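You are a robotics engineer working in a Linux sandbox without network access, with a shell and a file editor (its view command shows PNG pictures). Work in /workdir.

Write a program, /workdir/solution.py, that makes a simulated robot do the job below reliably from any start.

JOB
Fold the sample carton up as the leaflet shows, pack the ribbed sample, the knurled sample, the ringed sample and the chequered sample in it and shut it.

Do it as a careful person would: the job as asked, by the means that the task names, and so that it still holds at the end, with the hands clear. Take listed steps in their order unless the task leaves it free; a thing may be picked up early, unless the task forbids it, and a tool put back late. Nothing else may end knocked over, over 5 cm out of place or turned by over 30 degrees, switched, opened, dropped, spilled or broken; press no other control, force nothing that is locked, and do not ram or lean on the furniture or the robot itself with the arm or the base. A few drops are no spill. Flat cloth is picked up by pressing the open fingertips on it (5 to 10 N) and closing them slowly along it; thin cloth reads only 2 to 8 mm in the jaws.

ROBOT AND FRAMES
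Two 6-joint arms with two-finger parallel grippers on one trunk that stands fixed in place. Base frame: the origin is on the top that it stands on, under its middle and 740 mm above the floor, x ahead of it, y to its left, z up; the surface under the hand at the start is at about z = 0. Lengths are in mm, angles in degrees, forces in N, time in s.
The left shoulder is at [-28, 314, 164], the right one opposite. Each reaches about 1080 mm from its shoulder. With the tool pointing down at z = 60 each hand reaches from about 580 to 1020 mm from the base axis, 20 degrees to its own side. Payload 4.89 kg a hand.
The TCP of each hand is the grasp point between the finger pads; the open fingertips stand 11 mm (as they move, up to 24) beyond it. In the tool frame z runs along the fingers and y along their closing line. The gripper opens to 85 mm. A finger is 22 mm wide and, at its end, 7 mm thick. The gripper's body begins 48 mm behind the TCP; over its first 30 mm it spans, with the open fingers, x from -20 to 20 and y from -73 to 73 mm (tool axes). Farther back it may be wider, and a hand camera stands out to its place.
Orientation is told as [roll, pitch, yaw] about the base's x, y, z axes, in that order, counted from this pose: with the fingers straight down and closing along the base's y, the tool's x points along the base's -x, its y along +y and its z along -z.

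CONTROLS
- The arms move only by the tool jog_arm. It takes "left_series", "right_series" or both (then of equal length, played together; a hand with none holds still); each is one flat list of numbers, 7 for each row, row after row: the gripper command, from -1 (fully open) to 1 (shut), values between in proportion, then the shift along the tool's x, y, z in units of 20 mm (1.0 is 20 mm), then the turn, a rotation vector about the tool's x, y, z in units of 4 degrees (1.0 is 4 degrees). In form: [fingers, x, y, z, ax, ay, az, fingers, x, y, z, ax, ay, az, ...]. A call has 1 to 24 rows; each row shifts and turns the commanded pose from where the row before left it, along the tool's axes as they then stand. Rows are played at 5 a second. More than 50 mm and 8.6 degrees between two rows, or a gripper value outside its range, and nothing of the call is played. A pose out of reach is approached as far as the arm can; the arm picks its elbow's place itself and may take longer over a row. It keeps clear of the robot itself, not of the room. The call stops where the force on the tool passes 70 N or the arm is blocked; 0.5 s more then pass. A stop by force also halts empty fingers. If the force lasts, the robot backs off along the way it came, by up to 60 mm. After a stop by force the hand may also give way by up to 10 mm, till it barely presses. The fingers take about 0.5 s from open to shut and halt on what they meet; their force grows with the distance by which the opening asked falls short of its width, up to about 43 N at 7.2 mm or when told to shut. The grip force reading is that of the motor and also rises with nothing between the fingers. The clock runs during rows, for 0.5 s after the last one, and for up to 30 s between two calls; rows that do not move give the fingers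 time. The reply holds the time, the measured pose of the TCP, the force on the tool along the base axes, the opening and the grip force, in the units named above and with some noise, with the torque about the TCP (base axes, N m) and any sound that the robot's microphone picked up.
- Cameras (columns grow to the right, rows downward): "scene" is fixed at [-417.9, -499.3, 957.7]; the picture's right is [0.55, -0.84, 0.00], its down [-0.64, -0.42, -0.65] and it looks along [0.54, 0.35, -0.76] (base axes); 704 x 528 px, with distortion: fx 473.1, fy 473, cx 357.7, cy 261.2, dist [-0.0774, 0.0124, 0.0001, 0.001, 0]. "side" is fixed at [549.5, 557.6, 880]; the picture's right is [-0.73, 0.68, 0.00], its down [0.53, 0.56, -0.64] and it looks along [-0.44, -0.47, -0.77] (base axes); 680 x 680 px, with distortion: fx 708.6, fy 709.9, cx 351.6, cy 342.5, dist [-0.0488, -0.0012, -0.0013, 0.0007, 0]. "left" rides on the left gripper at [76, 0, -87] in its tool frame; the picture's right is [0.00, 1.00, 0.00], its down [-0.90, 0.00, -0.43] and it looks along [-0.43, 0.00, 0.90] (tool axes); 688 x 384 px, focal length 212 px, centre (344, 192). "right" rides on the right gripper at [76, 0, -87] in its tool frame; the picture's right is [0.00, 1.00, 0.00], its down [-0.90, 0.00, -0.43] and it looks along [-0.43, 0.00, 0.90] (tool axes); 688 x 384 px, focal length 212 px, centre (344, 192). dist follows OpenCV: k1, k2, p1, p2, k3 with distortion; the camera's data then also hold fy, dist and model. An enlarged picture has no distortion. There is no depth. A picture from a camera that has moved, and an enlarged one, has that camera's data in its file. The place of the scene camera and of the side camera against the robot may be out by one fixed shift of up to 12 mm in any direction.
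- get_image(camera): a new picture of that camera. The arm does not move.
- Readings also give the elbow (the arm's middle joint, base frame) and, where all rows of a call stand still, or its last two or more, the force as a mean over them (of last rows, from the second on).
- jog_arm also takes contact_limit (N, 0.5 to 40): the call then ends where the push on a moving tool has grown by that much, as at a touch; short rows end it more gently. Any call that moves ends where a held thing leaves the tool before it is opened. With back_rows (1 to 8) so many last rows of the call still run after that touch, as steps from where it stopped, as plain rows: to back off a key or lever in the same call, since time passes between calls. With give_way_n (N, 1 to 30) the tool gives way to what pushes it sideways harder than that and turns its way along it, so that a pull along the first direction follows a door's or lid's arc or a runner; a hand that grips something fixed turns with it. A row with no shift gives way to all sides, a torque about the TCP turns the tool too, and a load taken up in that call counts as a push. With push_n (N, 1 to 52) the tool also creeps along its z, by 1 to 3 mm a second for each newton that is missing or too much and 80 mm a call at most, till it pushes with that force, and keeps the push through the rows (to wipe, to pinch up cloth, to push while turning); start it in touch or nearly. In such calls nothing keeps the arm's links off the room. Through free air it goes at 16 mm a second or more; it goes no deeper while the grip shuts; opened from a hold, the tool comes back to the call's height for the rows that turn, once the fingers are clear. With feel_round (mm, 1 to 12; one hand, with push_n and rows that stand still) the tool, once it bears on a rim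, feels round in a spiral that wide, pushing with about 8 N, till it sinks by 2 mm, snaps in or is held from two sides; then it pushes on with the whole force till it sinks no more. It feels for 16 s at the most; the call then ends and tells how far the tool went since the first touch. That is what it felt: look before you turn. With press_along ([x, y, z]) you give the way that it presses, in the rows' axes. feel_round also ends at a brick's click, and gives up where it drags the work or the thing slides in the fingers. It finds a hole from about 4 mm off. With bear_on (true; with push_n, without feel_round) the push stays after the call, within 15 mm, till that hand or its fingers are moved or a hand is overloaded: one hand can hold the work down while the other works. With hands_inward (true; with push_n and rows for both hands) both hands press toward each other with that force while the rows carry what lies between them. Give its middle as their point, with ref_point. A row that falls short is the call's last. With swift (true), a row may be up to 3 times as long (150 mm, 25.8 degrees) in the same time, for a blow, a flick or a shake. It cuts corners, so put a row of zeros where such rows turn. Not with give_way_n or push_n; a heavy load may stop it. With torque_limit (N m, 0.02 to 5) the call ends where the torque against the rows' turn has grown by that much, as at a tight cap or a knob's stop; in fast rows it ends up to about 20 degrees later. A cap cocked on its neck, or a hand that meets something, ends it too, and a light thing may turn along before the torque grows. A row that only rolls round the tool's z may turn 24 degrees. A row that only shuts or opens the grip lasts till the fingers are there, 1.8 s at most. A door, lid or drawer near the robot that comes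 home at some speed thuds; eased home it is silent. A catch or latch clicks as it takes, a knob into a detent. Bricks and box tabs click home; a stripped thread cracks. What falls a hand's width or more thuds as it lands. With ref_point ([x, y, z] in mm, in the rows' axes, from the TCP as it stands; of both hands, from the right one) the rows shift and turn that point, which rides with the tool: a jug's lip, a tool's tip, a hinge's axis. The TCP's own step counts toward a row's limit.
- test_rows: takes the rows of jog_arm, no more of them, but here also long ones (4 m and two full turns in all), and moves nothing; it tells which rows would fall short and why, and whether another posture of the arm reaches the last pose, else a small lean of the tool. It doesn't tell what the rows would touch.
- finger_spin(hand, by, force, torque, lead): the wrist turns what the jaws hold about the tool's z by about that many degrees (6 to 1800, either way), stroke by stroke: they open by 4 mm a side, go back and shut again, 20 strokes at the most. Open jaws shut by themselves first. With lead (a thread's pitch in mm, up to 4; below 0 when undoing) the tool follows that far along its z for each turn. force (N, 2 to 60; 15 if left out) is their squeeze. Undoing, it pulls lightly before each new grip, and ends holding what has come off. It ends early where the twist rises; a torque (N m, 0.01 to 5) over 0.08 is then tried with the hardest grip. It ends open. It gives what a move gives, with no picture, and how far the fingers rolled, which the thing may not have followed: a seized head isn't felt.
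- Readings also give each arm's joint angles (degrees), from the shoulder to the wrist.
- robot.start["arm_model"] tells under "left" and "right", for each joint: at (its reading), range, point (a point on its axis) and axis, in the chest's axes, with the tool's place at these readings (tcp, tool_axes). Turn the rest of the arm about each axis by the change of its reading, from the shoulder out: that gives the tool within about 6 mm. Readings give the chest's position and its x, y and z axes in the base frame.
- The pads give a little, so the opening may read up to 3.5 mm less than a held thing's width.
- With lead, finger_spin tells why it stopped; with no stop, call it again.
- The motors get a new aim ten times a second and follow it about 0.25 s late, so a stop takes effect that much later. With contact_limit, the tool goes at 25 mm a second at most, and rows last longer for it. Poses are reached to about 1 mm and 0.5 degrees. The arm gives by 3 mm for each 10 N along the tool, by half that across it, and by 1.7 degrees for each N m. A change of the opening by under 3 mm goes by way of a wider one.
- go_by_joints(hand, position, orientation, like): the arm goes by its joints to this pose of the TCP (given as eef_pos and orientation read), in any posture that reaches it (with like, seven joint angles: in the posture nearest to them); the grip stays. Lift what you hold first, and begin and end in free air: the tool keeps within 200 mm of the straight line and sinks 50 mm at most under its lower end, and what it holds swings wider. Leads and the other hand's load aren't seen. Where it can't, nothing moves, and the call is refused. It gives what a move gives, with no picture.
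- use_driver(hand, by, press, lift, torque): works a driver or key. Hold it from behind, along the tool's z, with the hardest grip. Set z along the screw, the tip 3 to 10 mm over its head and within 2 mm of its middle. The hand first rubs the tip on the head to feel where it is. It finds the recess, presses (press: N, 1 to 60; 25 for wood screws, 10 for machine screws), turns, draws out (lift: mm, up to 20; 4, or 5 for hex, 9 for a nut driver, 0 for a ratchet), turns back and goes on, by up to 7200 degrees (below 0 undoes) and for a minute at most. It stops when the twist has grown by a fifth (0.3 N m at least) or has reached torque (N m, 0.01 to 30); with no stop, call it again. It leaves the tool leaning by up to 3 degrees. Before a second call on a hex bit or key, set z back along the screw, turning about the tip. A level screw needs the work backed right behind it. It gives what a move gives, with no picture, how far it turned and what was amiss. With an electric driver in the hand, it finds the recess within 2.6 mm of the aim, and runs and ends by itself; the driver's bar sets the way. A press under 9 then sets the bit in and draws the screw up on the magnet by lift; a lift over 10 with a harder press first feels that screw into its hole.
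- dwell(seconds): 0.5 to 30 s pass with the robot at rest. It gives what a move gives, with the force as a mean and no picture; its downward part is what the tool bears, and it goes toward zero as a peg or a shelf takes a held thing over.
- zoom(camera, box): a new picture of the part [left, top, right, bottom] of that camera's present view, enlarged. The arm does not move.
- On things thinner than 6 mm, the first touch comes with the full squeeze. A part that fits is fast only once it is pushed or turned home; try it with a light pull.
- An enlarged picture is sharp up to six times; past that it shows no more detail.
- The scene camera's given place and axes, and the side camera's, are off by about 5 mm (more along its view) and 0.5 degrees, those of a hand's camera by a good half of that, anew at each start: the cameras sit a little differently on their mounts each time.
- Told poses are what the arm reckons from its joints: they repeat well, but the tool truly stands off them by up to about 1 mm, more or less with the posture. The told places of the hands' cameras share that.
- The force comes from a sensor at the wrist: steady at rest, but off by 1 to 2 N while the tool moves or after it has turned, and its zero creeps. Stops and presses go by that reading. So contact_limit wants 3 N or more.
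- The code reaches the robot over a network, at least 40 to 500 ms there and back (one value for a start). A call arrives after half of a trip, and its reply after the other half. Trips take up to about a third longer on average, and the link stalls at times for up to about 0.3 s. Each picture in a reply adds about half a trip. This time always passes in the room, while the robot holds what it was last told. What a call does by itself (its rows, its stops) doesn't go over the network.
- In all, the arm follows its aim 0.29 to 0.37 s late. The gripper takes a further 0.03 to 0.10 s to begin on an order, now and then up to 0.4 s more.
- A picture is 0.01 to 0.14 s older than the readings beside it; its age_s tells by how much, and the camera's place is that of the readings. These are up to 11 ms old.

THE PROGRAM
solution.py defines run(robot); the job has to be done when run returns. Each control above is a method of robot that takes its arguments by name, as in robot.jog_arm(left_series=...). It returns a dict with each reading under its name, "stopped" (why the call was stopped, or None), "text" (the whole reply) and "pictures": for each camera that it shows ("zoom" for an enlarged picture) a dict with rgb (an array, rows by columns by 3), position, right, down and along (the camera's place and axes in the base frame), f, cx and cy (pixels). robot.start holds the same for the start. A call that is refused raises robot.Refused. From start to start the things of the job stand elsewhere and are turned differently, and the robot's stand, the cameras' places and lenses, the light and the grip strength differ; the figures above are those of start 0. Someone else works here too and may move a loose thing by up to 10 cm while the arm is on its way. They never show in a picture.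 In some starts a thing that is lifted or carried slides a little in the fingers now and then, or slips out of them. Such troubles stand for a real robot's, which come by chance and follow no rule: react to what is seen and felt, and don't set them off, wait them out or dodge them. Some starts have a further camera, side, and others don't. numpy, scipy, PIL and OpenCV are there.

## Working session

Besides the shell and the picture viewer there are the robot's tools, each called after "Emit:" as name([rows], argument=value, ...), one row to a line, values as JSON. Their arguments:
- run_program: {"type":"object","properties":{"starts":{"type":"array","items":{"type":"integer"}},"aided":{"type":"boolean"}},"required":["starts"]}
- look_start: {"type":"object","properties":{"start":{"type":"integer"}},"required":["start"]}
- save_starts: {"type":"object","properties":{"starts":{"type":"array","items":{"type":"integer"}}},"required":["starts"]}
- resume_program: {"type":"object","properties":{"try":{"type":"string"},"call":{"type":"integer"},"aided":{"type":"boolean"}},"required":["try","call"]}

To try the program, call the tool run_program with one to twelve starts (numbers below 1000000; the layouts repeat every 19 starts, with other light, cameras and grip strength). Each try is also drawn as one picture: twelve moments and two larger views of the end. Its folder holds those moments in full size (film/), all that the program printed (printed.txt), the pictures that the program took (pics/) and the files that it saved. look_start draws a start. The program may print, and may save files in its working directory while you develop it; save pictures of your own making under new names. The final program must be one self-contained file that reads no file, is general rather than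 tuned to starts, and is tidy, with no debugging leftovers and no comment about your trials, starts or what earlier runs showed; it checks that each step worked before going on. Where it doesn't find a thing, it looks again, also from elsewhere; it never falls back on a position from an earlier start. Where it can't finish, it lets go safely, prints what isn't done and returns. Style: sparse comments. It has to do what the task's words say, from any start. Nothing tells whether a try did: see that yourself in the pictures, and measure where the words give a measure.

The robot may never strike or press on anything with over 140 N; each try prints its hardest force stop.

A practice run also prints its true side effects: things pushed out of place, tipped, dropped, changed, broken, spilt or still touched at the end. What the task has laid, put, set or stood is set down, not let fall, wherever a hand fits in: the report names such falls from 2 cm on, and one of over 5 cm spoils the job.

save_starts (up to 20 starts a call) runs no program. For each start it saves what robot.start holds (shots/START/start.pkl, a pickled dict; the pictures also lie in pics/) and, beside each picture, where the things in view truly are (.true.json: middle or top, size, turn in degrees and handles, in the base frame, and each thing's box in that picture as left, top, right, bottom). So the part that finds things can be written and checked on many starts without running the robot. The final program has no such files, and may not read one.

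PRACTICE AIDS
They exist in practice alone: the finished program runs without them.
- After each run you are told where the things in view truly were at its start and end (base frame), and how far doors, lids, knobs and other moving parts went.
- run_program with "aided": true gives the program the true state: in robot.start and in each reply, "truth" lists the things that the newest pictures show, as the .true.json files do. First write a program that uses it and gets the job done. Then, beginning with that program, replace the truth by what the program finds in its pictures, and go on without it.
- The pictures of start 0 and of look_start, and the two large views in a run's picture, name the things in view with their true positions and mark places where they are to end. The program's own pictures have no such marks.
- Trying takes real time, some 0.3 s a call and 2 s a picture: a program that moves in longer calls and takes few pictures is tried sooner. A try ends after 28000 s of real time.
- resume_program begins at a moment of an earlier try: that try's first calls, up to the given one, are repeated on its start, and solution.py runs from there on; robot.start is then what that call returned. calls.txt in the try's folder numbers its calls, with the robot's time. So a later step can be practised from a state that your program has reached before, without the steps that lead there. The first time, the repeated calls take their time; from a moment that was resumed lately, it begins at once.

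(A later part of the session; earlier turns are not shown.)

View /workdir/tmp/v.png

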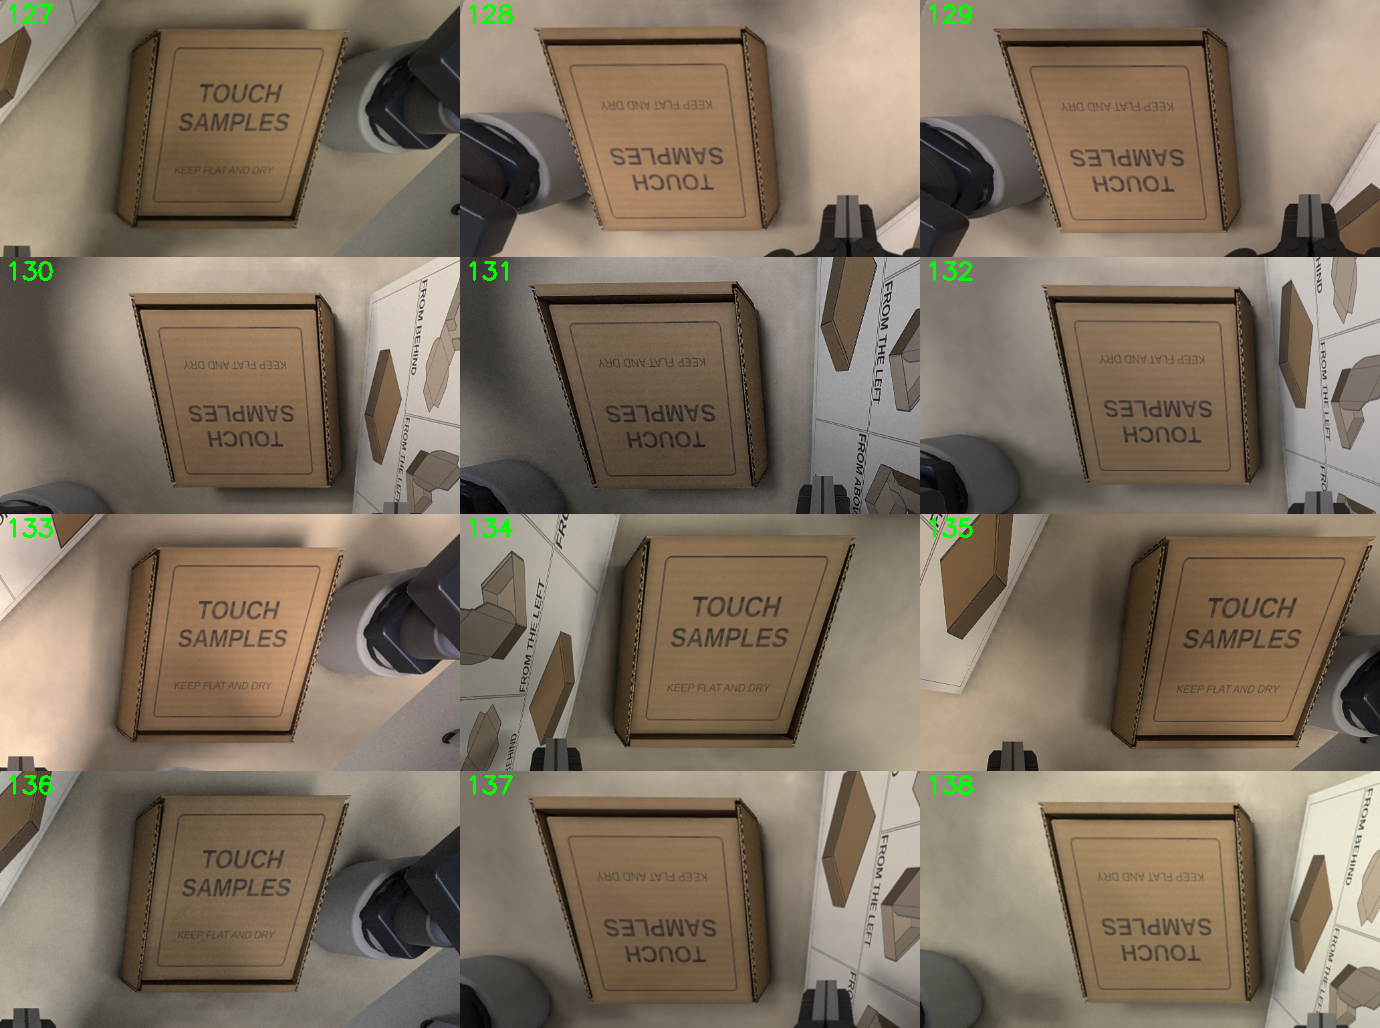

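View /workdir/runs/071_start127/film.png

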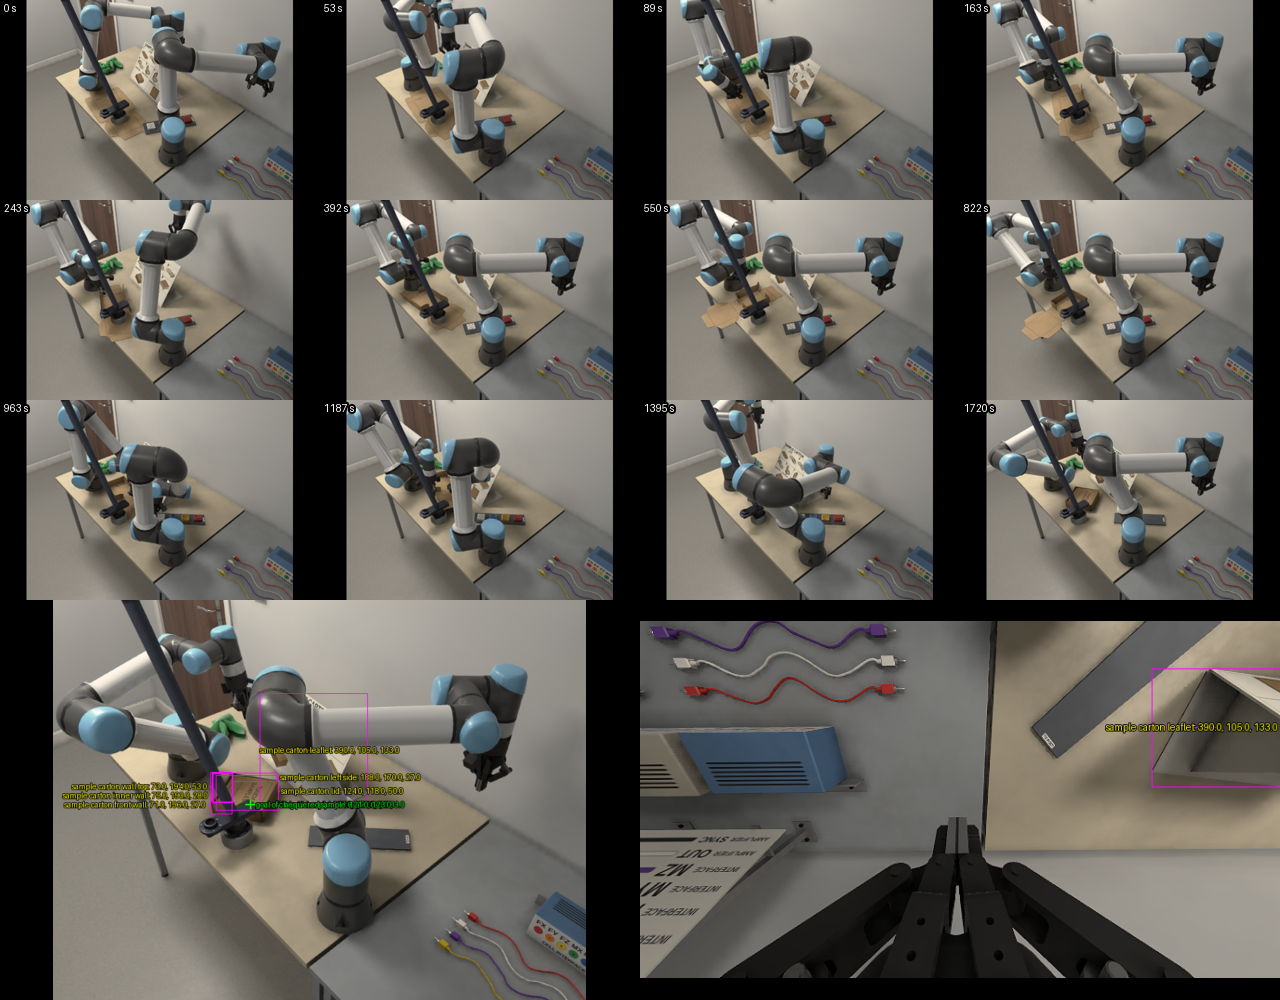

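View /workdir/runs/071_start130/film.png

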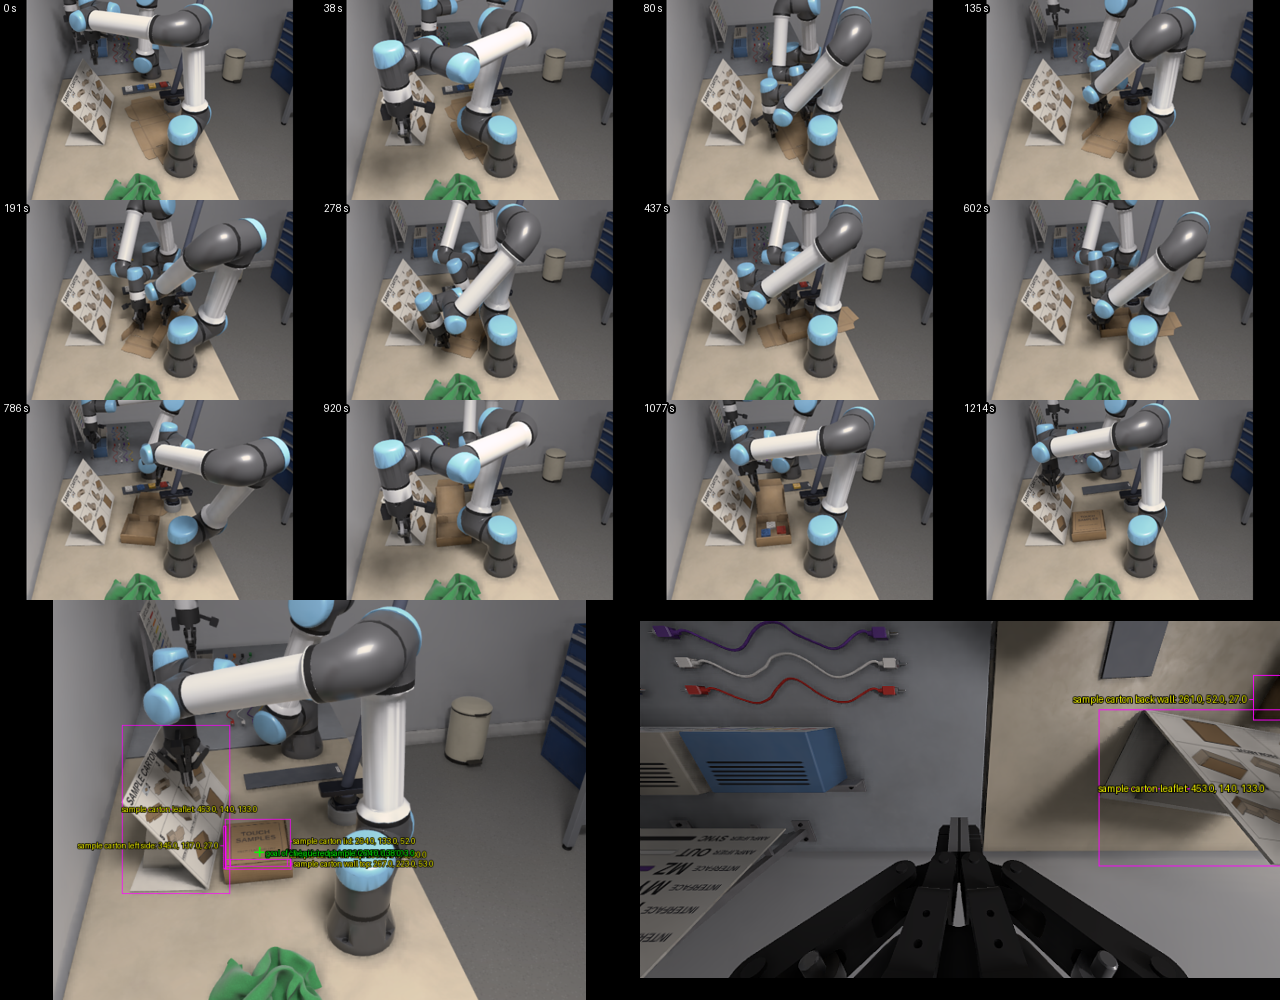

